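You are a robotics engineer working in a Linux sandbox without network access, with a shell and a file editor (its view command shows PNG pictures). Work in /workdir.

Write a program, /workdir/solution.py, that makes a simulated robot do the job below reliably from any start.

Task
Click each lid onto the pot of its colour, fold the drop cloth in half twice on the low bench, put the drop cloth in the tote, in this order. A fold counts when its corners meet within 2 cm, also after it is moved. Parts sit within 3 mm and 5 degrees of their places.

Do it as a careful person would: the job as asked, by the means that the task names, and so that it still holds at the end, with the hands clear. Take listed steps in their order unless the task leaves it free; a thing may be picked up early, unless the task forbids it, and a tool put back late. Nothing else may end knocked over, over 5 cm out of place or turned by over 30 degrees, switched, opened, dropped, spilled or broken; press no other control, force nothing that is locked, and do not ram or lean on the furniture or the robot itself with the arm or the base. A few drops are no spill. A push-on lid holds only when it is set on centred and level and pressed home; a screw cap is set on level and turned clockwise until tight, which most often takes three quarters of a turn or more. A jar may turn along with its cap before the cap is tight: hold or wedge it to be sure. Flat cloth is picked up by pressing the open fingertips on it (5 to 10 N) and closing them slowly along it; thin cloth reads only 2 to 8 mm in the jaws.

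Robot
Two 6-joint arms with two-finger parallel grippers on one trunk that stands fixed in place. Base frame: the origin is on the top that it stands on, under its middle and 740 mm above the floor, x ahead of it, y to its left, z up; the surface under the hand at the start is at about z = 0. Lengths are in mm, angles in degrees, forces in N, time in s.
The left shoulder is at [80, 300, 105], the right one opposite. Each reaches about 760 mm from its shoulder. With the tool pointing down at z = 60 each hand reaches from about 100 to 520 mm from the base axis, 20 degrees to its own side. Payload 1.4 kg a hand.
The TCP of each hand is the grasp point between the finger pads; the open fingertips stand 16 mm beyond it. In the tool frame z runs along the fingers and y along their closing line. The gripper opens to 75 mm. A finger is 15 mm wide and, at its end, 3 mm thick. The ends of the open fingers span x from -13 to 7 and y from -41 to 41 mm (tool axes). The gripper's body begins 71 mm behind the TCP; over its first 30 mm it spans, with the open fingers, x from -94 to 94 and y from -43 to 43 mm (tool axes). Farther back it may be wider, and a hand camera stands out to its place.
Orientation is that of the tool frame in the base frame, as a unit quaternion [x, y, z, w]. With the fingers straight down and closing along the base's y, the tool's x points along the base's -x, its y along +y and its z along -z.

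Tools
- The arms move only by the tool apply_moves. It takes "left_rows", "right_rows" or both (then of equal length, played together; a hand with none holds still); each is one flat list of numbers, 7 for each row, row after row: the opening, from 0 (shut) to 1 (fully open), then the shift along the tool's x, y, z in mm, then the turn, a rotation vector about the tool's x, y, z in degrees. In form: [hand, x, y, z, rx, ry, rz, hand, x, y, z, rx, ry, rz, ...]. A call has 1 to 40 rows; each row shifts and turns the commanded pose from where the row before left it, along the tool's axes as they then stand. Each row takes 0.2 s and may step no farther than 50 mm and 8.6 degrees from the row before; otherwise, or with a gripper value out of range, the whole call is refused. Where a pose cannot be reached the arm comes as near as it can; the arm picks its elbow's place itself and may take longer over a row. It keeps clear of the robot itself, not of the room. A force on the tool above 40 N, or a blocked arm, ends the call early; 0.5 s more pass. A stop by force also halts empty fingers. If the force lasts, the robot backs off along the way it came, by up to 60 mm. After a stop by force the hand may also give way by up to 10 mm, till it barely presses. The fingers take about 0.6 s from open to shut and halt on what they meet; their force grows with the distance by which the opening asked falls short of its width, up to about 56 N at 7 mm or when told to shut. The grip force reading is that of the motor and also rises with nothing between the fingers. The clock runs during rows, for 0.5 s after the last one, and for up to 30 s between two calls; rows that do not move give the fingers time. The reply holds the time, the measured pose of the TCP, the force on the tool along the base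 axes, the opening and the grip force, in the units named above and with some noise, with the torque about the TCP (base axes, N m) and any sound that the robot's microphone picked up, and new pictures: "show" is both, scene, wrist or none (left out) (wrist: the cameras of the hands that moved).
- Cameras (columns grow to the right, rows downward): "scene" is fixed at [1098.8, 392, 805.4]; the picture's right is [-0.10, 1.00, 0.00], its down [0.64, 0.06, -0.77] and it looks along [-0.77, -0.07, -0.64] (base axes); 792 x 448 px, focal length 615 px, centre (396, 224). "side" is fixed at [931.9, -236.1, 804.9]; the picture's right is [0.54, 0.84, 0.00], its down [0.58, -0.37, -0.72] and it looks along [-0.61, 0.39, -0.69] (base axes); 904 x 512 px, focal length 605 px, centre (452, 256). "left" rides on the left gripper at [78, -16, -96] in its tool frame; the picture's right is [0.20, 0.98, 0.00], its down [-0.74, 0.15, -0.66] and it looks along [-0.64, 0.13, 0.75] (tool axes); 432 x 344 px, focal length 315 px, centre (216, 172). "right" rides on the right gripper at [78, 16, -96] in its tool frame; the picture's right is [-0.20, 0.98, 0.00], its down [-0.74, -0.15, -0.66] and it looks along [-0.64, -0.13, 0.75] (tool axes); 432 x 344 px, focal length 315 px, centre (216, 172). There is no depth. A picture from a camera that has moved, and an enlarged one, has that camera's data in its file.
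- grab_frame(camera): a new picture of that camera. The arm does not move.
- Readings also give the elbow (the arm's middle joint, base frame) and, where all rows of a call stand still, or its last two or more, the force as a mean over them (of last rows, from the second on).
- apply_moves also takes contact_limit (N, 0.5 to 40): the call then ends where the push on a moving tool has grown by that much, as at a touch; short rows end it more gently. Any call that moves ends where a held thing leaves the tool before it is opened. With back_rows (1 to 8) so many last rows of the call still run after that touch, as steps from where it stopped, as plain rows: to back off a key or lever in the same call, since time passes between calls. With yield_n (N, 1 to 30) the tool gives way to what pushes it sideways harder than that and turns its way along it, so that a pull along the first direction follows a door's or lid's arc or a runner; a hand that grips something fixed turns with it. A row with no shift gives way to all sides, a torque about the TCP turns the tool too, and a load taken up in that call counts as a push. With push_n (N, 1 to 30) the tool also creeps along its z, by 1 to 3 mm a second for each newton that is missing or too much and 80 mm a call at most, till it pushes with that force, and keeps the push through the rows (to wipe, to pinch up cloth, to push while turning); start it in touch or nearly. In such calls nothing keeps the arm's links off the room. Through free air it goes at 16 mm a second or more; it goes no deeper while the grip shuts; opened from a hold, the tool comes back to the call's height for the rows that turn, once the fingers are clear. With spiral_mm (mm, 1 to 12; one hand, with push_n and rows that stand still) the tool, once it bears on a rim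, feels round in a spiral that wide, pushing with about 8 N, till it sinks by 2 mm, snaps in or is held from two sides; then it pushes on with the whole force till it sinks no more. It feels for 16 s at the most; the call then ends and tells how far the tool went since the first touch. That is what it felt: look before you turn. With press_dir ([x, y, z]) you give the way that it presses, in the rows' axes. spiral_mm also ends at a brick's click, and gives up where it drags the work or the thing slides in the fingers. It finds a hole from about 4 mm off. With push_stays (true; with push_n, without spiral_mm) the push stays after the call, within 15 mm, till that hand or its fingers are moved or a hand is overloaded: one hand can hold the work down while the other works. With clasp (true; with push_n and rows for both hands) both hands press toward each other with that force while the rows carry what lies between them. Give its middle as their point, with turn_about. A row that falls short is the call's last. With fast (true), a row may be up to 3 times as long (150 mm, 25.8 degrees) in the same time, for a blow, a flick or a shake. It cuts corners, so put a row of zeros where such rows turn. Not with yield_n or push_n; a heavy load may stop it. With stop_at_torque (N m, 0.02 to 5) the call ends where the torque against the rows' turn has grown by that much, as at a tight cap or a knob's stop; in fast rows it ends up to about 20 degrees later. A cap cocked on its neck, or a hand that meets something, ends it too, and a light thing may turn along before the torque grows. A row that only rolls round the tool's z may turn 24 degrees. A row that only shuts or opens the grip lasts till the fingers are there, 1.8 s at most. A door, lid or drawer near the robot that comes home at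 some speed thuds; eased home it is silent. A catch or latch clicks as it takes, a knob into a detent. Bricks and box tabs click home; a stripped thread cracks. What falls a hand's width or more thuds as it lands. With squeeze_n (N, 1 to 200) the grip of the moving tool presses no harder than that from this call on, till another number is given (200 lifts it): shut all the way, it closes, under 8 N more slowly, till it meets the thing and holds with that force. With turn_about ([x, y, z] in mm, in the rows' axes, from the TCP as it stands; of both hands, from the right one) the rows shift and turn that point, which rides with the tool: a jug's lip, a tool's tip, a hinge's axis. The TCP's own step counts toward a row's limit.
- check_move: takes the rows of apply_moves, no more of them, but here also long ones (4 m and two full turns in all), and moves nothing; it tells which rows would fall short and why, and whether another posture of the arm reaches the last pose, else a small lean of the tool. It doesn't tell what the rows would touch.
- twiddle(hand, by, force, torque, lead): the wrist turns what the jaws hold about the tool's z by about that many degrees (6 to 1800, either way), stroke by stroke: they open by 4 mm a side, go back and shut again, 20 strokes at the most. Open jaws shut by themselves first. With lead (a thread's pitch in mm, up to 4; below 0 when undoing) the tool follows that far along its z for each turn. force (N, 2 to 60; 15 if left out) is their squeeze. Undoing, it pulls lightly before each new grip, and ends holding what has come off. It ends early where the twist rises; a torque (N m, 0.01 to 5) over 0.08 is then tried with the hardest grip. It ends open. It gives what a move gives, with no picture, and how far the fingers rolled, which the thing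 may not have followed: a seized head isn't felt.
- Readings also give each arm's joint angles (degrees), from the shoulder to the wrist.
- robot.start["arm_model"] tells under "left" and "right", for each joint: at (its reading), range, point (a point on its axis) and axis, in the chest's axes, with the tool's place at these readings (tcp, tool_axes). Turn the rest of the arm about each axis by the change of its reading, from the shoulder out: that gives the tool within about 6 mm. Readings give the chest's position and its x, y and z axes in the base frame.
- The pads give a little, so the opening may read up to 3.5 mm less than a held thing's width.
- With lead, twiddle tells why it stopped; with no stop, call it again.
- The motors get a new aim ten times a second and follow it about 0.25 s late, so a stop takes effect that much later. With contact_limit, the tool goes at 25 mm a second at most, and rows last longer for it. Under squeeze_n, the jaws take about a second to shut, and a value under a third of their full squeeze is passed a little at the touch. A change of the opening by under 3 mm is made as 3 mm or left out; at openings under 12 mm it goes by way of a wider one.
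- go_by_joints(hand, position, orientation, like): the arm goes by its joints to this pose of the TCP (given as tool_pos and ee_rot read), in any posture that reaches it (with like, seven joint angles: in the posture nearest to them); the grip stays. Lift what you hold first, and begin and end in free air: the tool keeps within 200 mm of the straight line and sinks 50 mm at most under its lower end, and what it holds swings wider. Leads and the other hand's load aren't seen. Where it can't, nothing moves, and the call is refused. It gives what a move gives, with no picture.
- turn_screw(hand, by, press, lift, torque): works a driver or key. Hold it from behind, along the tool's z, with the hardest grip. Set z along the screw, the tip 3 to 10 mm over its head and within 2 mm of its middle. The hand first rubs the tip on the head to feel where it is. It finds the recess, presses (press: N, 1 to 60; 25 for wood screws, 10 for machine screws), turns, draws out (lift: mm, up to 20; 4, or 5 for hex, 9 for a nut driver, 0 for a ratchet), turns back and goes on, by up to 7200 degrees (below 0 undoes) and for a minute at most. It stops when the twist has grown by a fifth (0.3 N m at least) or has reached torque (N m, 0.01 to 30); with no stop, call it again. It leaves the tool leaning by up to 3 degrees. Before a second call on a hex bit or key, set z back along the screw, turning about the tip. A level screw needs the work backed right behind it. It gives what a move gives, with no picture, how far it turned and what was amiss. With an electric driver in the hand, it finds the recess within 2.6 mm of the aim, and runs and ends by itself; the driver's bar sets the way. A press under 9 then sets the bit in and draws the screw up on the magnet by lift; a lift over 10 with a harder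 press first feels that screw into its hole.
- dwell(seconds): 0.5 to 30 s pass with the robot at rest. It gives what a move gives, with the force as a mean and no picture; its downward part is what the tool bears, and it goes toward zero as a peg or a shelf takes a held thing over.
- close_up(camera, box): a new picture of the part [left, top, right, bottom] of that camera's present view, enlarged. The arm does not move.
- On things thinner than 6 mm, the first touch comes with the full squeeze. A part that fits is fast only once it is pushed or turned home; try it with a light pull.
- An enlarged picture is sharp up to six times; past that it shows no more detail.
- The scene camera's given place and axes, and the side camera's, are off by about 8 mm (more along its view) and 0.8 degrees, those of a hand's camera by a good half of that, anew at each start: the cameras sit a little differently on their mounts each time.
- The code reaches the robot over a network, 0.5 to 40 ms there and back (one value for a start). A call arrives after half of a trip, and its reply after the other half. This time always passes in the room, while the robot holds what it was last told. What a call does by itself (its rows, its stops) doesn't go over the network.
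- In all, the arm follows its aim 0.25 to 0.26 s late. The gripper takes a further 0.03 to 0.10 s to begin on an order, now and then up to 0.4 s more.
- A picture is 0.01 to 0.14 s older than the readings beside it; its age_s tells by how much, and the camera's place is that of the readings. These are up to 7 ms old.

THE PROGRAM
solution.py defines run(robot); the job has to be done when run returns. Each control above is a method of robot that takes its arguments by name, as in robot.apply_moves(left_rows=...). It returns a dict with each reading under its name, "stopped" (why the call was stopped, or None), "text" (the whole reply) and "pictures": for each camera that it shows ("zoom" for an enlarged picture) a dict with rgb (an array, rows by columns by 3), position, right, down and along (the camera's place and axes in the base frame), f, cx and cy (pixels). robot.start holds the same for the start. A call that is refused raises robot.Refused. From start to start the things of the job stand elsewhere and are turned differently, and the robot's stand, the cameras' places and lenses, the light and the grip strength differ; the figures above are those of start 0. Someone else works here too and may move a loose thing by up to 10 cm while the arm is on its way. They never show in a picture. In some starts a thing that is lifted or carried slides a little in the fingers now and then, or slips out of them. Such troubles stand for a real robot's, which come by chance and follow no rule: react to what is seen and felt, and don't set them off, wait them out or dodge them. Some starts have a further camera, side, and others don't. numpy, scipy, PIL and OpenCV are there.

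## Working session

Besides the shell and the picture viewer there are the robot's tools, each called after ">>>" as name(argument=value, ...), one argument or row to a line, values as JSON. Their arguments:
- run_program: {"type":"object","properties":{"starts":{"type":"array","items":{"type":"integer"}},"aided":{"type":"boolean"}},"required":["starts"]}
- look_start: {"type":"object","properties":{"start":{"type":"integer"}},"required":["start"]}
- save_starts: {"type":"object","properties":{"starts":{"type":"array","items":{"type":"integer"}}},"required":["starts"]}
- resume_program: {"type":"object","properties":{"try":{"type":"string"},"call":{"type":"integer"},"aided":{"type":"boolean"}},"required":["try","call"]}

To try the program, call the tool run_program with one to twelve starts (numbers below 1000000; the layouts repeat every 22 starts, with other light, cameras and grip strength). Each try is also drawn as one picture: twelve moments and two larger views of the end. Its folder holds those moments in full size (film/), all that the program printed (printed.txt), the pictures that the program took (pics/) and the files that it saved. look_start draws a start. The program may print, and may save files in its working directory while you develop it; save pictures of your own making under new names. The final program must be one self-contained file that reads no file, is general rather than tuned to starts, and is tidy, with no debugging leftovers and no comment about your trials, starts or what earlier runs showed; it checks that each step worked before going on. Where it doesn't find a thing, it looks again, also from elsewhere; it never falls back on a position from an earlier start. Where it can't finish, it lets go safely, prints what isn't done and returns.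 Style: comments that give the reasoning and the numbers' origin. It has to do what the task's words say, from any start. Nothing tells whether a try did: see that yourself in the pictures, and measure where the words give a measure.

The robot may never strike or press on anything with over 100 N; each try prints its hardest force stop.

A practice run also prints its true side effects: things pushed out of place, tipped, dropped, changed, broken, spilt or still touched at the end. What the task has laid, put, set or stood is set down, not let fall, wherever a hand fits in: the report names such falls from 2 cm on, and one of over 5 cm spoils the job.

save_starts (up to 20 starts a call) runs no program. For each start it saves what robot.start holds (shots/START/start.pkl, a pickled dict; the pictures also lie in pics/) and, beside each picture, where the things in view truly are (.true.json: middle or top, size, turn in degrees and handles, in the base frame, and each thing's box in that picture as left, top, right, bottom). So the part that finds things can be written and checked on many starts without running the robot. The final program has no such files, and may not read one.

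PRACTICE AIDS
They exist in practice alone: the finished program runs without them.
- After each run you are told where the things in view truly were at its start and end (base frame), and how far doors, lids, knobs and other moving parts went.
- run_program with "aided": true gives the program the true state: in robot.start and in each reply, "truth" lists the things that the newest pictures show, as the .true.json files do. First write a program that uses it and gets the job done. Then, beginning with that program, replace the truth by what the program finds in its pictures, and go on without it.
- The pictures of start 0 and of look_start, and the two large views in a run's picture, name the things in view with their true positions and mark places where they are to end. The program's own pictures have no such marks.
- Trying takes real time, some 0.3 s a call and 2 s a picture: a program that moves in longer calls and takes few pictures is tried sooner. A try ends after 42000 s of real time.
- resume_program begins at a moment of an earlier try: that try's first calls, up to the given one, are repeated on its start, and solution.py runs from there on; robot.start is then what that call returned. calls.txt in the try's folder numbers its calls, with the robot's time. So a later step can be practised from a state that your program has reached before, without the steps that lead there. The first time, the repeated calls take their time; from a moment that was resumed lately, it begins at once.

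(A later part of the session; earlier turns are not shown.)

```bash
cd /workdir; sed -n '331,$p' src/i_fold.py; for s in 9 14 1 21 6 3 15; do echo == $s; sh dev/nt.sh 103_start$s\/../103_start$s/../103_start$s 1 >/dev/null 2>&1; grep -E ": (laid|strain|lower)" runs/103_start$s/notes.txt | sed -E 's/lower (.)[a-z]* \[[^]]*\] None/\1-/; s/lower (.)[a-z]* .*hems (\[[^]]*\]).*/\1\2/; s/  +/ /g; s/^[0-9]+: (.[-\[])/\1/' | tr '\n' ' ' | sed -E 's/(sags \[[^]]*\])/\1\n/g'; done
```

```text
        return corner

    def check_stack(self, arm, corner, layers, allowed):
        """A top corner that seems short may only be curled up, so it is stroked flat and
        measured again."""
        corner = self.measure_stack(arm, corner, layers)
        if corner.gap > allowed:
            with suppress(Trouble):
                arm.wish = self.approach(arm, corner, scoop(20), **ANY_SCOOP)[0]
                self.pat({arm: corner})
                corner = self.measure_stack(arm, corner, layers)
        # A top corner that does not show is likely turned over, unless the pictures never show it.
        self.doubts += corner.top is None
        if corner.gap > allowed and (corner.top is not None or self.doubts <= 3):
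            self.begin_anew("the cloth's corners do not meet")
        return corner

    def begin_anew(self, why):
        """Gives up an attempt that has gone badly, if there is time for some more."""
        if self.reply["clock"] < 0.7 * PATIENCE:
            raise Trouble(why)

    def fold_once(self):
        """Gives the two pairs of open corners."""
        if self.stowed:
            self.take_out()
        frame = self.plan_fold()
        for _ in range(3):
            self.take_short_edge()
            save(self, 'short')
            lower = self.double_over(frame, WIDTH, self.strain_at_edge, both_ways=True)
            if lower:
                width = self.change_ends(lower)
                save(self, 'nipped', width=width, frame=frame)
                lower = self.double_over(frame, width, self.strain_of_both_folds)
            if lower:
                break
        else:
            raise Trouble("the cloth's lower edge does not lie flat")
        self.set_down_on(lower, frame(0, OFFSET) - frame(0))
        see(self, 'folded')
        self.pat(lower)
        see(self, 'patted')
        self.carry({arm: [at_height(arm.tip, 110)] for arm in self.arms})
        self.among(self.drapes(50), lambda: self.park(lower[self.far].place[None], [self.far]))
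        for arm in (self.near, self.far):
            lower[arm] = self.check_stack(self.near, lower[arm], 2, 22)
        save(self, 'once', lower=lower)
        return lower

    # -- the second fold ------------------------------------------------------

    def upright(self, arm, tip, yaw, last, beside=None, fence=None):
        """The posture for the fingertips at this place and about this yaw that tilts the hand
        least, and keeps off the other arm's posture or behind a fence."""
        off, tilt, way = grid(np.arange(-45, 46, 15), np.arange(0, 61, 6), np.arange(0, 360, 20))
        tools = (from_rotvec(np.cross(along(way * DEG), UP) * tilt[:, None] * DEG)
                 @ tool_axes(yaw + off * DEG))
        # Out of reach, the hand stays short of the place.
        for short in (0, 15, 30, 45, 60):
            q = arm.for_tip(tip - short * unit(at_height(tip - arm.base, 0)), tools)
            cost = (np.abs(off) / 5 + tilt / 8 + shortfall(arm.room_in_joints(q) / DEG, 14, 5) / 2
                    + np.nan_to_num(norm(q - last)) / (30 * DEG))
            if fence is not None:
                cost += shortfall(norm(fence) - self.bulge(arm, tools, fence, 10), 90, 40) / 8
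            good = np.isfinite(cost)
            q, cost = q[good], cost[good]
            if good.any():
                cost += shortfall(self.clearance(arm, q, 30, touch=30), 20, 5) / 3
                if beside is not None:
                    cost += shortfall(self.gap_between(arm, q, beside), 35, 5) / 3
            if np.isfinite(cost).any():
                return q[cost.argmin()]
        raise Trouble(f"the {arm.name} hand finds no room over the cloth")

    def turn_over(self, side, stops, speed=100):
        """Takes the held side through its stops: the far and the near hand's places, and how much
        of the turn is done. A nip stays untwisted if its hand makes a quarter turn on the way."""
        far, near = self.far, self.near
        postures = {arm: [arm.q] for arm in (far, near)}
        for far_tip, near_tip, turned in stops:
            yaws = {arm: self.inward(arm, side) + 2 * turned * (side.yaw - self.inward(arm, side))
                    - side.side * np.pi / 2 for arm in postures}
            postures[far].append(self.upright(far, far_tip, yaws[far], postures[far][-1],
                                              fence=near_tip - far_tip))
            postures[near].append(self.upright(near, near_tip, yaws[near], postures[near][-1],
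                                               beside=postures[far][-1]))
        paths = {arm: through(postures[arm], 10) for arm in postures}
        note('turn', stops[-1], 'gap', self.gap_between(far, paths[far], paths[near]).min(), [np.arccos(-a.forward(paths[a][9::10])[1][:, 2, 2]) / DEG for a in paths])
        if not self.follow(paths, speed, rest=1):
            raise Trouble(f"the cloth was not carried through: {self.stop}")

    def turn_side(self, side, stops):
        """The same for stops that are given from the side's frame."""
        self.turn_over(side, [(side(ahead, inset, up), side(ahead, HALF_LONG - inset, up), turned)
                              for ahead, inset, up, turned in stops])

    def take_side(self, side, top):
        """Nips the far side's two corners: the open ones first, since the other pinch draws at
        the cloth and could part them. Gives the side's frame as seen."""
        far, near, pinch = self.far, self.near, nip(2, -side.side)
        corners = {arm: self.corner_of(arm, side, HALF_LONG) for arm in self.arms}
        between = nip(2, -side.side, 0 if top is None else 0.6 * top)
        corners[near] = self.take_stack(near, corners[near], between, layered=True, spread=15)
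        place = pinch.place(corners[far])
        tool = self.plan_touch(far, place, corners[far].inward + pinch.yaw, spread=15,
                               opening=pinch.opening, alone=True)
        aside = self.upright(near, near.tip, yaw_of(near.pose[1]), near.q,
                             beside=far.for_tip(place + 20 * UP, tool))
        self.follow({near: joint_line(near.q, aside)}, 80)
        corners[far] = self.take_stack(far, corners[far], pinch, spread=15)
        side, width = self.frame_of(corners)
        return Frames(side(0, (width - HALF_LONG) / 2), side.yaw, side.side)

    def find_stacks(self, side):
        """The hands creep down their arc while their cameras find the lower side's corners."""
        edge, found = Frames(side(DRAGGED), side.yaw + np.pi, -side.side), {}
        for stop in ARC_DOWN:
            self.turn_side(Frames(edge.origin, side.yaw, side.side), [stop])
            for arm in self.arms:
                expected = self.corner_of(arm, edge, HALF_LONG)
                seen = self.chart(self.hand_shot(arm), expected.place, 110, 1.0).stack(expected, 45)
                if seen:
                    found[arm] = seen
            if found:
                edge.origin = edge.origin + np.mean([
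                    corner.place - self.corner_of(arm, edge, HALF_LONG).place for arm, corner in found.items()], 0)
            see(self, 'creep')
        return {arm: found.get(arm) or self.corner_of(arm, edge, HALF_LONG) for arm in self.arms}

    def fold_again(self, lower):
        side = self.take_side(self.side_of(self.frame_of(lower)[0]), lower[self.far].top)
        see(self, 'side')
        self.turn_side(side, SIDE_WAY)
        see(self, 'dragged')
        self.turn_side(Frames(side(DRAGGED), side.yaw, side.side), ARC_OVER)
        return self.end_fold(side)

    def end_fold(self, side):
        far, near = self.far, self.near
        lower = self.find_stacks(side)
        # The open corners matter most, so the hands go by them.
        edge, width = self.frame_of(lower)
        edge.origin = edge(0, width - HALF_LONG)
        self.turn_side(edge, ARC_END)
        ahead, inset, up, _ = ARC_END[-1]
        tips = {far: edge(ahead, inset, up - 2), near: edge(ahead, HALF_LONG - inset, up - 2)}
        for arm, tip in tips.items():
            self.settle(arm, tip, 2, 3)
            note('placed', arm.name, arm.tip - tip, 'yaw off', wrap(yaw_of(arm.pose[1]) - lower[arm].inward) / DEG, 'level', np.arcsin(arm.pose[1][2, 1]) / DEG)
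        see(self, 'placed')
        self.lift_off(self.arms)
        see(self, 'folded')
        self.pat({near: lower[near]})
        self.carry({arm: [at_height(arm.tip, 110)] for arm in self.arms})
        self.among(self.drapes(50), lambda: self.park(lower[far].place[None], [far]))
        see(self, 'squared')
        lower[near] = self.check_stack(near, lower[near], 4, GAP_ALLOWED)
        save(self, 'twice', lower=lower)
        return lower

    def lift_off(self, arms):
        """Opens the jaws just enough for the cloth to drop out, and draws the hands straight up."""
        self.set_jaws({arm: 20 for arm in arms}, 2)
        for arm in arms:
            arm.hold = None
            arm.wish = arm.pose[1]
        self.carry({arm: [arm.tip + 45 * UP] for arm in arms}, speed=80)
        self.set_jaws({arm: 45 for arm in arms})
== 9
472: laid [13.2 59.2] [13.8 10.8] sags [0. 0.]
 l[ 2. -0.6] r- l[ 3. -0.2] r- l[ 0.5 -0.8] r- 489: laid [ 0. -0.] [0. 0.] sags [ 6. 26.6]
 l- r[2.2 1.9] l[1.3 0.2] r- l[ 2.8 -0.5] r- 508: laid [-20.1 38. ] [41.9 37. ] sags [ 6. 26.6]
 l- r- l[ 2.8 -0.2] r- l[ 0.1 -0.6] r- 525: laid [ 0. -0.] [0. 0.] sags [-3.1 43.7]
 l- r- l[ 2.9 -0.3] r- l[ 0.9 -0.2] r- l- r- l- r- l- r- 690: laid [ 0. -0.] [0. 0.] sags [0. 0.]
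 l- r- l- r- l- r- 709: laid [ 0. -0.] [0. 0.] sags [ 0. -0.]
 l- r- l- r- l- r- 726: laid [ 0. -0.] [0. 0.] sags [ 0. -0.]
 l- r- l- r- l- r- l- r[2.3 2.3] l- r[3. 2.5] l- r[3. 2.7] 842: laid [ 0. -0.] [0. 0.] sags [0. 0.]
 l- r[3. 3.] l- r[3. 3.] l- r[3. 3.] 861: laid [ 0. -0.] [0. 0.] sags [ 0. -0.]
 l- r[3. 3.] l- r[3. 3.] l- r[3. 3.] 880: laid [ 0. -0.] [0. 0.] sags [ 0. -0.]
 l- r- l- r[3. 3.] l- r[3. 3.] 982: laid [62.4 35.9] [-5.2 -6.2] sags [0. 0.]
 l[0.2 3. ] r- l- r[2.8 2.4] l- r[2.7 2.3] 1001: laid [55.4 -5.4] [-17. -22.3] sags [28.1 16.2]
 l- r[2. 2.8] l[3. 2.8] r[-1. 2.3] 1017: strain 10.82 planned 3.62 == 14
l[3. 2.7] r[-0. 1.1] l[0. 1.2] r[-0. 1.3] l- r[-0. 0.9] 429: laid [24.9 35.1] [6.8 6.6] sags [0. 0.]
 l- r- l- r[0.1 1.5] l- r[0.6 1. ] 448: laid [6.5 3.5] [-14.7 -14.7] sags [11.2 15.8]
 l[3. 2.8] r- l[0.5 1.1] r[0.1 1.3] l- r[1.2 1.1] 467: laid [9.1 0.9] [2.9 2.8] sags [14.1 17.4]
 l- r- l- r[0.2 1.9] l- r[1.2 1.1] l[3. 3.] r[3. 0.5] l[3. 3.] r[2.4 3. ] 583: strain 0.80 planned 0.50 l[3. 3.] r[ 2.2 -0.1] l[3. 3.] r[0.3 2.4] l[3. 3.] r[3. 0.1] 638: laid [ 2.1 -36.1] [-19.9 -22. ] sags [0. 0.]
 l[3. 3.] r[3. 2.9] 651: strain 5.51 planned 4.03 == 1
l[1.5 0.1] r- l[0. 0.1] r[3. 1.6] l[0.5 1.2] r[3. 1.7] 355: laid [0. 0.] [-0. -0.] sags [0. 0.]
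 364: laid [ 25.4 -35.4] [-62.3 -67.7] sags [0. 0.]
 l- r[3. 2.] l[0.8 0.1] r[ 3. -0.5] l[0.5 1.1] r[2.7 2.6] 383: laid [ 1.5 -15.6] [6.2 5.8] sags [ 11.4 -15.9]
 l[2.3 3. ] r[3. 1.7] 396: strain 0.50 planned 0.50 l- r[3. 1.5] l- r[2.2 3. ] l- r[0.9 3. ] 454: laid [0. 0.] [-0. 0.] sags [0. 0.]
 l- r[3. 2.] l- r[3. 3.] l- r[2. 3.] 473: laid [0. 0.] [-0. 0.] sags [0. 0.]
 l- r- l[2. 0.3] r[1.5 2.7] l[1.5 0.2] r[0.5 3. ] 492: laid [ 1.1 -35.4] [18.9 16.9] sags [0. 0.]
 l- r[3. 0.8] l- r[1.6 3. ] l- r[0.7 3. ] l[1.8 2.5] r- l[0. 2.5] r[2.1 1.6] 717: strain 1.15 planned 0.50 955: laid [168.9 31. ] [-27.7 -56. ] sags [0. 0.]
 l- r[3. 1.2] l[ 1.2 -0.8] r[2.6 3. ] l[0. 0.7] r[0.9 2.9] 974: laid [ 47.4 -17.4] [-36.5 -42.5] sags [76. 14.]
 == 21
l- r- l[0.8 0. ] r- l[ 0.8 -0.5] r- 498: laid [ 7.3 37.8] [ -9.3 -10.6] sags [0. 0.]
 l- r- l- r- l- r- 515: laid [ 0. -0.] [0. 0.] sags [ 3.3 17. ]
 l- r- l[0.5 0.2] r- l- r- 532: laid [ 0. -0.] [0. 0.] sags [ 3.3 17. ]
 541: laid [-4.7 42.8] [84.3 81.1] sags [ 3.3 17. ]
 l[-0.6 3. ] r[3. 2.3] l[3. 2.5] r[3. 1.9] 557: strain 4.04 planned 3.00 l[0.2 3. ] r[3. 3.] l[2.3 1.5] r[3. 3.] 609: strain 30.73 planned 29.24 l- r[3. 3.] l- r[3. 2.] l- r[3. 1.9] 964: laid [2.2 2.2] [40. 40.] sags [0. 0.]
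 l[2.8 3. ] r[3. 3.] 977: strain 4.08 planned 3.00 l[0.1 2.6] r[3. 3.] l[-0.4 2. ] r[3. 3.] l[3. 1.7] r[3. 3.] 1033: strain inf planned 29.24 1033: laid [ 3.2 35.9] [ -9.2 -10.8] sags [0. 0.]
 l[0.2 3. ] r[3. 3.] == 6
l[3. 3.] r[3. 0.5] l[3. 3.] r[0.5 3. ] l- r[0.4 2.5] 722: laid [ -9.8 -40.3] [ -9.3 -10.6] sags [0. 0.]
 l[3. 3.] r[3. 0.5] l- r[0.7 3. ] l- r[-0.1 2.7] 741: laid [ 6.8 -13.5] [-5.3 -5.9] sags [ -4.4 -18.1]
 l[3. 3.] r[3. 2.] 754: strain inf planned 3.64 754: laid [-10. 4.2] [20. 19.7] sags [ -1.3 -24.2]
 l[3. 3.] r- l[3. 2.8] r[0.6 2. ] l- r[-0.3 2.4] 773: laid [-17.5 -12.5] [7.7 7.7] sags [ -5.8 -22.3]
 l[3. 3.] r[3. 1.] l[3. 3.] r[0.8 3. ] l- r[2.3 3. ] 792: strain 1.37 planned 3.64 l[3. 3.] r[3. 1.5] 843: strain 18.51 planned 21.74 == 3
l[0.5 3. ] r[3. 3.] l[3. 1.5] r[3. 3.] 413: strain 3.43 planned 0.50 l- r[3. 3.] l- r[3. 3.] l[3. 3.] r[3. 2.9] 468: strain 11.48 planned 10.82 == 15
l[3. 3.] r[3. 3.] 991: strain 1.75 planned 1.76 l[0.8 3. ] r- l- r- l[3. 0.9] r- 1046: laid [-36.4 -16.6] [26.3 25.7] sags [0. 0.]
 
```

```bash
cd /workdir/dev; cat > half.py <<'E'
"""half.py RUN regex cols W : scene camera only"""
from kept import *
import re
cols=int(sys.argv[3]);W=int(sys.argv[4]);ims=[];last=None
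for pat in sys.argv[1].split(','):
  for s in shots(pat+'/../'+pat.split('/')[0]) if 0 else [s for s in shots(pat) if s.name.split(':')[0]==pat.replace('_start','/')]:
    t='%s %s'%(s.name,s.tag)
    if s.hand or not re.search(sys.argv[2],t) or s.corners is None or s.rgb.shape[1]!=int(sys.argv[5] if len(sys.argv)>5 else 792): continue
    im=s.rgb;P=np.vstack([s.corners,[s.middle]]);u=s.pixel(P);c=(u.min(0)+u.max(0))/2;h=max(np.ptp(u[:,0])/2,np.ptp(u[:,1])/2)+50/s.mm_per_pixel(P.mean(0));k=W/2/h
    im=cv2.warpAffine(im,np.array([[k,0,W/2-k*c[0]],[0,k,W/2-k*c[1]]]),(W,W),flags=cv2.INTER_CUBIC)
    ims.append(label(im,t[4:]))
print(len(ims));sheet(ims,cols,'/workdir/view/a.png')
E
python3 -c "
from kept import *
print({(s.name.split(':')[0],s.rgb.shape) for s in shots('103_start9') if not s.hand})"; python3 half.py 103_start9 'hang|half' 8 210
```

```text
{('103/9', (512, 904, 3)), ('103/9', (448, 792, 3))}
32
```

View /workdir/view/a.png

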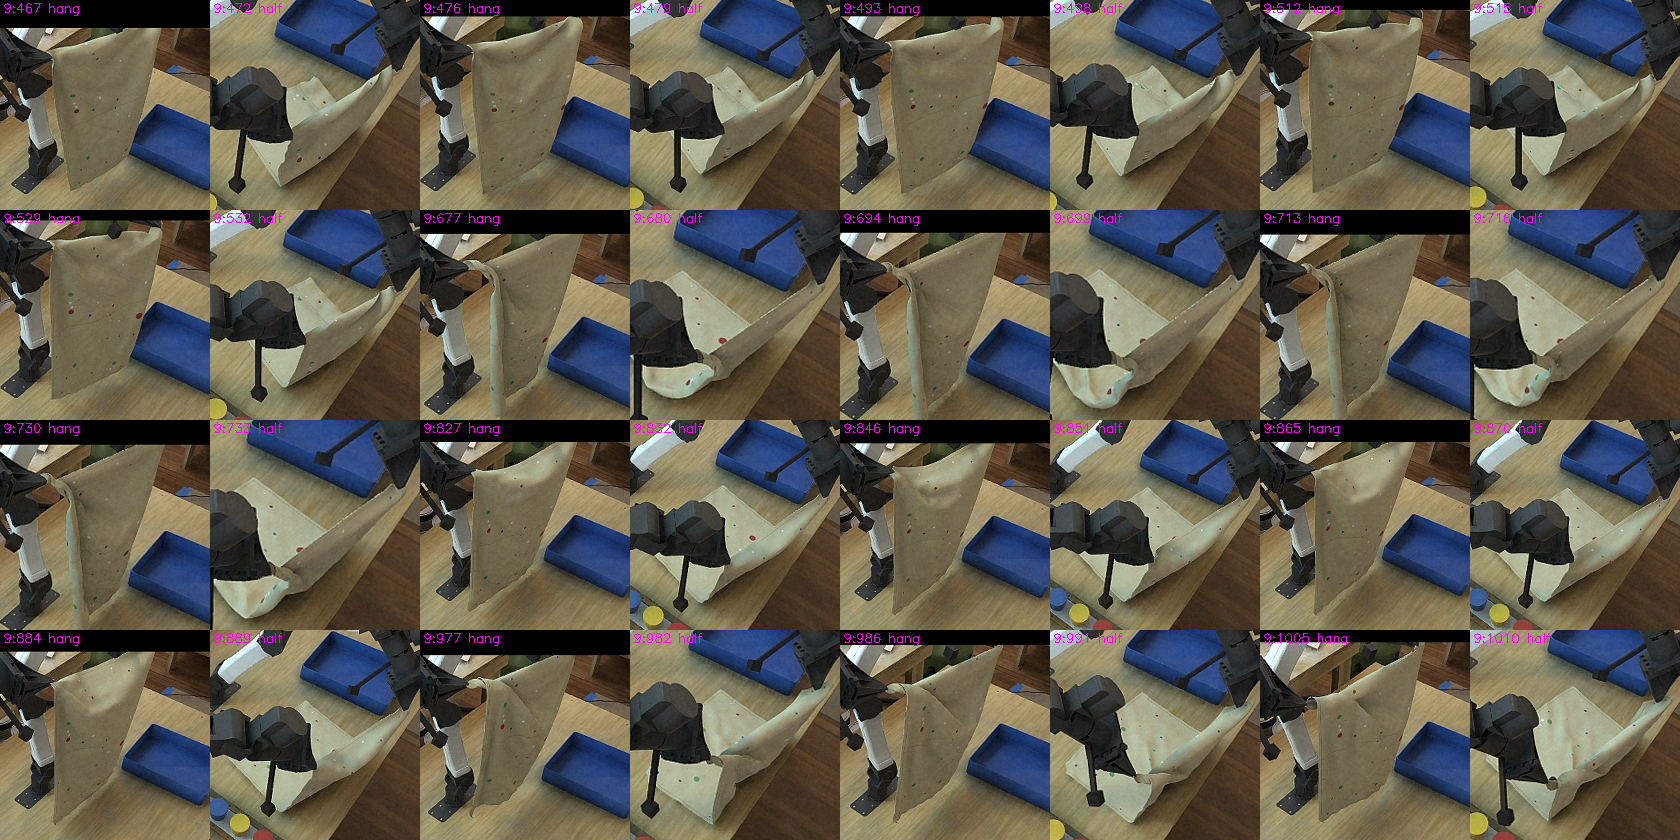

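```bash
cd /workdir; f(){ sh dev/nt.sh 103_start$1 200 | grep -v -E "## L2|shake" | awk -F: -v a=$2 -v b=$3 '$1>=a && $1<=b'; echo; }; f 9 824 843; cd dev; cat > hv.py <<'E'
"""hv.py cols W run:a-b ... : hand views with true corners"""
from kept import *
cols=int(sys.argv[1]);W=int(sys.argv[2]);ims=[];C={}
for a in sys.argv[3:]:
    pat,r=a.split(':');lo,hi=map(int,r.split('-'))
    if pat not in C: C={pat:[s for s in shots(pat) if s.hand and s.name.split(':')[0]==pat.replace('_start','/')]}
    for s in C[pat]:
        if not lo<=s.call<=hi: continue
        im=s.rgb.copy()
        if s.corners is not None:
            for k,u in enumerate(s.pixel(s.corners)):
                if np.abs(u).max()<3000: cv2.circle(im,tuple(int(x) for x in u),2,(255,0,0),-1);cv2.putText(im,str(k),(int(u[0])+5,int(u[1])+12),0,.5,(255,0,0),1)
        ims.append(label(cv2.resize(im,(W,int(W*.8)),interpolation=cv2.INTER_AREA),s.name[4:]+' '+s.tag[:12]))
print(len(ims));sheet(ims,cols,'/workdir/view/a.png')
E
python3 hv.py 4 400 103_start9:828-842
```

```text
824: ## span 338 t=1480 [[300,260,37],[323,-78,83],[377,-5,536],[375,284,505]] [('l',3,12,1.1,'F'),('r',2,2,1.7,'F')]
827: ## hang t=1484 [[193,532,21],[191,190,35],[174,223,495],[260,511,493]] [('l',3,12,1.1,'F'),('r',2,5,1.7,'F')]
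828: look back right 27.68 0.33 140 40 -45
830: look back left 34.02 0.00 60 -20 35
832: ## half t=1492 [[295,500,6],[252,166,1],[505,125,217],[583,420,228]] [('l',3,13,1.1,'F'),('r',2,3,1.7,'F')]
832: fit 6.62 50 [351.7 137.4 0. ] [21.8 5.4 0. ] -8.08
835: stack 0.38 Corner([362.2 500.4] in -66 hems [0.1 3. ]) expected [343.7 526.4 1. ]
835: lower left [343.7 526.4 1. ] None
836: stack 0.73 Corner([232.3 152.3] in 47 hems [2.3 2.3]) expected [253.1 188.3 1. ]
836: lower right [253.1 188.3 1. ] Corner([232.3 152.3] in 47 hems [2.3 2.3])
838: stack 0.34 Corner([328.5 506.4] in -74 hems [0. 1.6]) expected [343.7 526.4 1. ]
838: lower left [343.7 526.4 1. ] None
839: stack 0.70 Corner([225.9 156.8] in 43 hems [3. 2.5]) expected [253.1 188.3 1. ]
839: lower right [253.1 188.3 1. ] Corner([225.9 156.8] in 43 hems [3. 2.5])
841: stack 0.36 Corner([381.9 493.8] in -78 hems [ 0.5 -0.3]) expected [343.7 526.4 1. ]
841: lower left [343.7 526.4 1. ] None
842: stack 0.73 Corner([227.9 156.5] in 43 hems [3. 2.7]) expected [253.1 188.3 1. ]
842: lower right [253.1 188.3 1. ] Corner([227.9 156.5] in 43 hems [3. 2.7])
842: laid [ 0. -0.] [0. 0.] sags [0. 0.]

7
```

View /workdir/view/a.png

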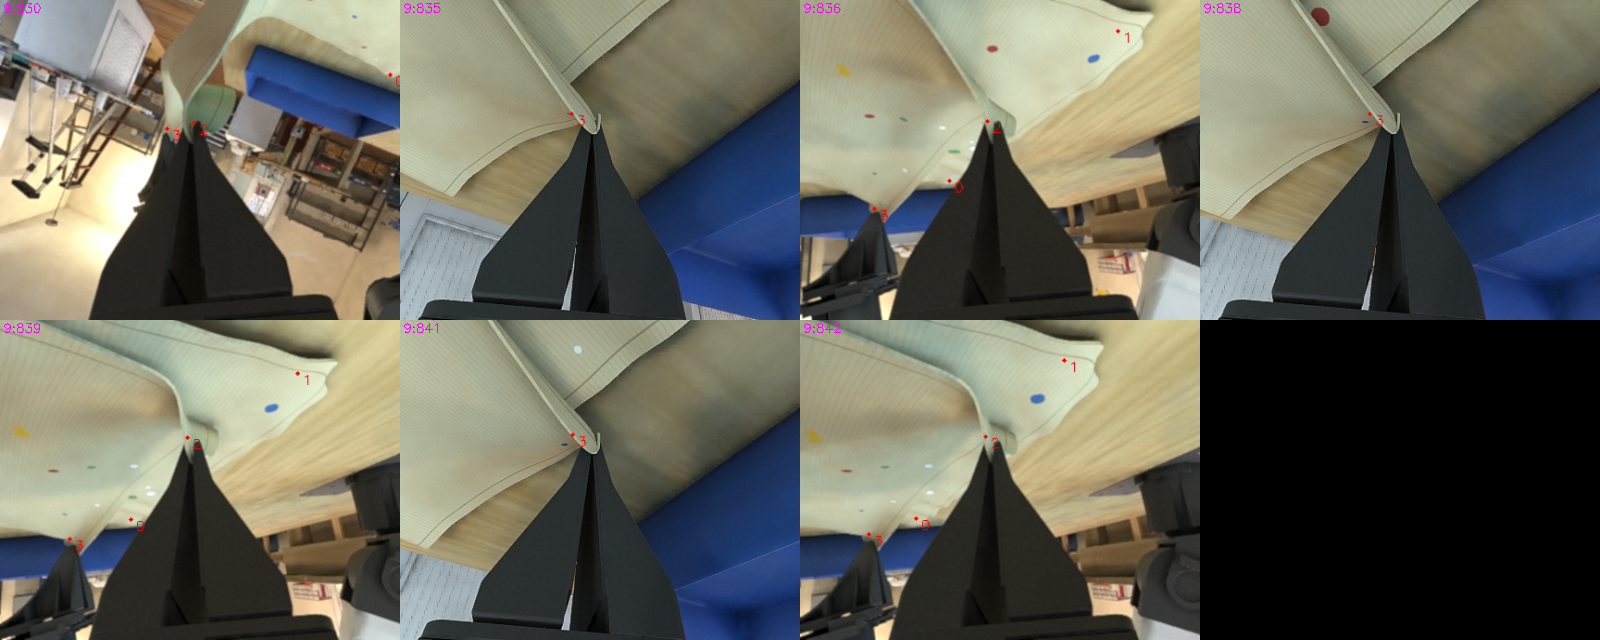

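```bash
cd /workdir/dev; cat > low.py <<'E'
"""low.py cols W run... : for each laying, the last creep view of each hand that missed"""
from kept import *
import re
cols=int(sys.argv[1]);W=int(sys.argv[2]);ims=[]
for pat in sys.argv[3:]:
    S={s.call:s for s in shots(pat) if s.hand and s.name.split(':')[0]==pat.replace('_start','/')}
    groups=[];
    for l in open('/workdir/runs/%s/notes.txt'%pat):
        if '## half' in l: groups.append({})
        m=re.match(r'(\d+): lower (\w+) \[([^]]*)\] (.*)',l)
        if m:
            h=re.search(r'hems \[([^]]*)\]',m[4]);ok=h and min(map(float,h[1].split()))>1.3
            groups[-1].setdefault(m[2],[]).append((int(m[1]),ok,h[1] if h else '-'))
    for g in groups:
        for arm,v in g.items():
            if any(x[1] for x in v): continue
            s=S[v[min(1,len(v)-1)][0]];im=s.rgb.copy()
            for k,u in enumerate(s.pixel(s.corners)):
                if np.abs(u).max()<3000: cv2.circle(im,tuple(int(x) for x in u),3,(255,0,0),-1)
            ims.append(label(cv2.resize(im[:260],(W,int(W*.6)),interpolation=cv2.INTER_AREA),s.name[4:]+arm[0]+' '+'|'.join(x[2] for x in v).replace('  ',' ')))
print(len(ims));sheet(ims,cols,'/workdir/view/a.png')
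E
python3 low.py 6 290 103_start14 103_start1 103_start21 103_start6 103_start15
```

```text
27
```

View /workdir/view/a.png

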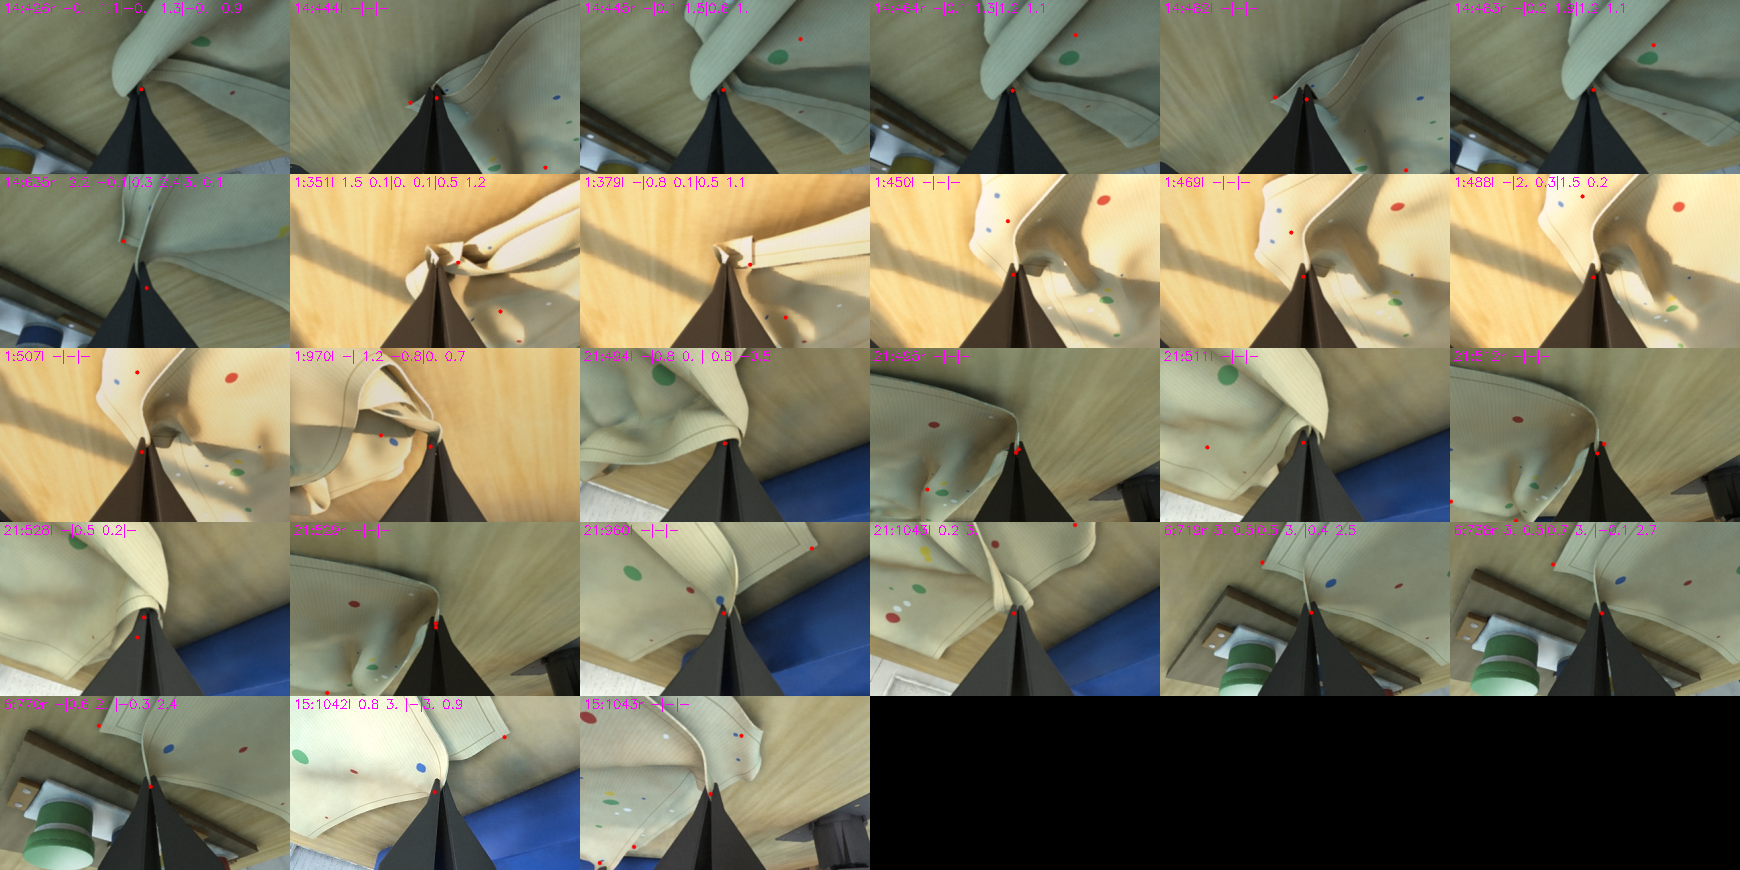

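```bash
cd /workdir; cat > dev/f.sh <<'E'
# f.sh RUNDIR from to [width]
cd /workdir; cat runs/$1/notes.txt | grep -v -E ": carry|## L2|shake" | sed -E "s/sides \[[^]]*\]//; s/, /,/g; s/  +/ /g; s/angle 90 straight 0.00 //; s/Corner//g; s/\.[0-9]+//g" | awk -F: -v a=$2 -v b=$3 '$1>=a && $1<=b' | cut -c1-${4:-170}
E
sed -i 's/; s\/\\.\[0-9\]+\/\/g//' dev/f.sh; sh dev/f.sh 103_start1 717 771 150; cd dev; python3 hv.py 6 290 103_start1:715-771
```

```text
717: stack 0.82 ([ 500.8 -298.5] in 102 hems [2.1 1.6]) expected [ 468.9 -322.1 1. ]
717: lower right [ 468.9 -322.1 1. ] ([ 500.8 -298.5] in 102 hems [2.1 1.6])
717: strain 1.15 planned 0.50
722: ## put t=1364 [[434,41,23],[582,-168,8],[495,-195,1],[286,-74,10]] []
726: pat left [14.6 3.9 -2.5] [1.8,-3.3,5.8]
728: pat right [19.1 1.9 -3.5] [0.2,1.4,7.9]
734: stack 0.92 ([278.3 -77.9] in -7 hems [2.8 2.9]) expected [281.6 -76.9 1. ]
734: pinch left ([278.3 -77.9] in -7 hems [2.8 2.9]) yaw -96.20 lean 15.00
738: pressed [-0.5 1.1 -2.8] [-0.3,2.5,8.0] level 1.93
740: shut [293.7 -80.5 -0.7] 2.10 52.80
741: # shut left tip [15.6 -0.8 -1.6] o 2.10 {3: [16,3,12]}
744: stack 0.48 ([ 512.8 -263.5] in 123 hems [ 0.2 -0.4]) expected [ 500.8 -298.5 1. ]
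747: stack 0.41 ([ 581. -216.] in 107 hems [-0.6 0. ]) expected [ 500.8 -298.5 1. ]
750: stack 0.43 ([ 508.8 -264.1] in 121 hems [ 0.4 -0.4]) expected [ 500.8 -298.5 1. ]
753: stack 0.45 ([ 582.4 -213.9] in 99 hems [-0.2 0. ]) expected [ 500.8 -298.5 1. ]
756: stack 0.43 ([ 510.1 -263. ] in 122 hems [ 0. -0.4]) expected [ 500.8 -298.5 1. ]
759: stack 0.44 ([ 581.8 -214.5] in 98 hems [-0.2 0. ]) expected [ 500.8 -298.5 1. ]
762: stack 0.44 ([ 510.1 -263.1] in 122 hems [ 0.1 -0.4]) expected [ 500.8 -298.5 1. ]
765: stack 0.42 ([ 581.8 -214.5] in 100 hems [0.3 0. ]) expected [ 500.8 -298.5 1. ]
768: stack 0.45 ([ 510.5 -263.5] in 123 hems [ 0.2 -0.4]) expected [ 500.8 -298.5 1. ]
771: stack 0.45 ([ 559.8 -232.5] in 97 hems [0. 0.]) expected [ 500.8 -298.5 1. ]
771: TROUBLE a corner of the cloth is not to be had 
14
```

View /workdir/view/a.png

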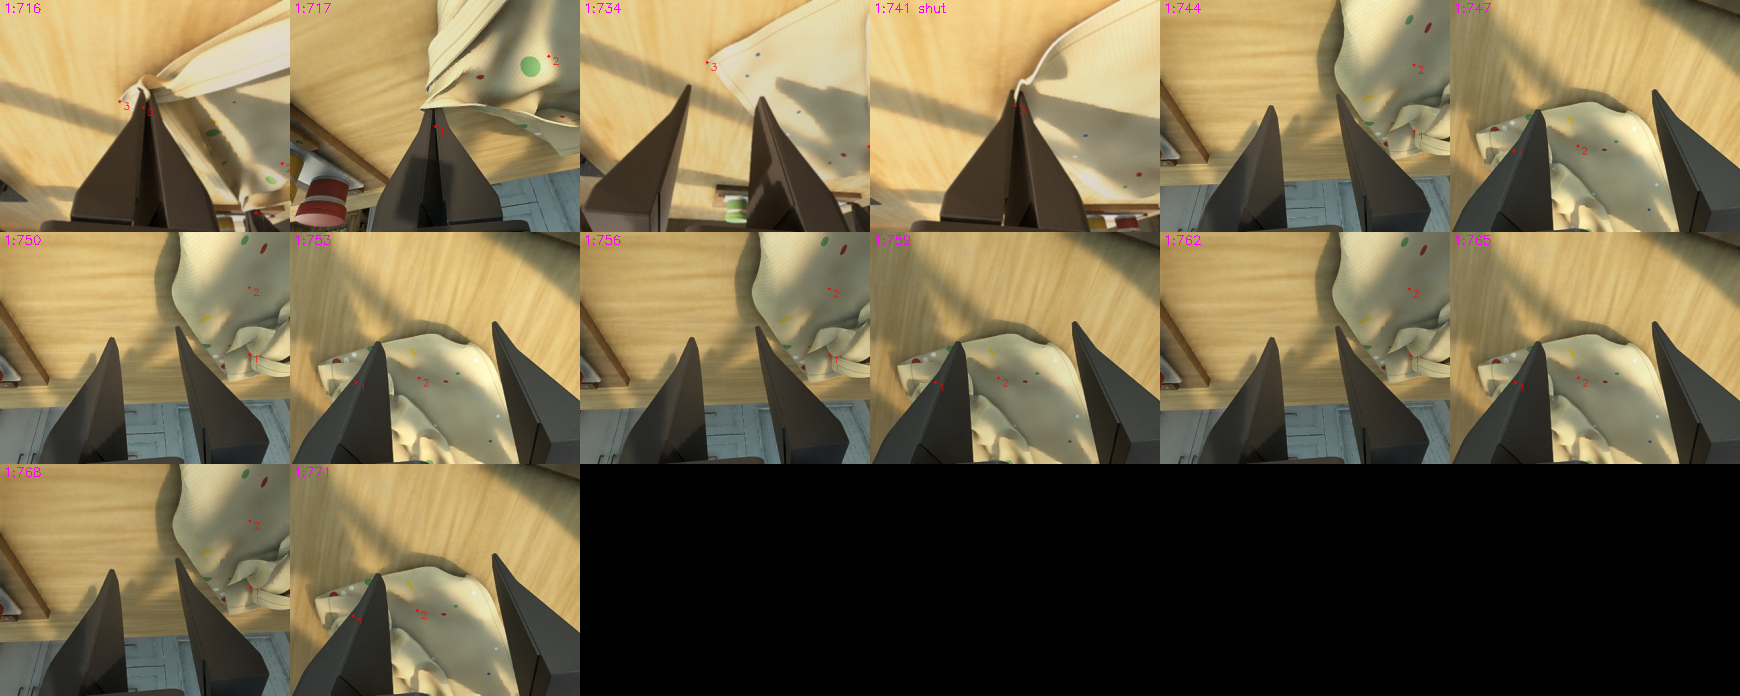

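```bash
cd /workdir/dev; cat > tw.py <<'E'
"""tw.py run...: for each flap pinch: view before, view after shut, side view of the following stretch"""
from kept import *
import re
W=215;ims=[]
def crop(s,P,h):
    u=s.pixel(P);k=W/2/h
    return cv2.warpAffine(s.rgb,np.array([[k,0,W/2-k*u[0]],[0,k,W/2-k*u[1]]]),(W,W),flags=cv2.INTER_CUBIC)
for pat in sys.argv[1:]:
    S=[s for s in shots(pat) if s.name.split(':')[0]==pat.replace('_start','/')]
    for l in open('/workdir/runs/%s/notes.txt'%pat):
        m=re.match(r'(\d+): ## span (\d+)',l)
        if not m or l.count("'F'")==0 or int(m[2])>400: continue
        n=int(m[1]);h=''.join(' '+a+b+c for a,b,e,c in re.findall(r"\('([lr])', (\d), (\d+), [\d.]+, '(\w)'\)",l))
        i=max(i for i,s in enumerate(S) if s.tag=='shut' and s.call<n)
        ims+=[label(cv2.resize(s.rgb[20:260,110:350],(W,W)),s.name[4:]) for s in S[i-1:i+1]]
        F=[s for s in S if s.call==n and not s.hand]
        for s in (F[0],F[-1]):
            P=s.corners.mean(0)+[0,0,60];ims.append(label(crop(s,P,290/s.mm_per_pixel(P)),m[2]+h))
print(len(ims));sheet(ims,8,'/workdir/view/a.png')
E
python3 tw.py 103_start1 103_start14 103_start21
```

```text
52
```

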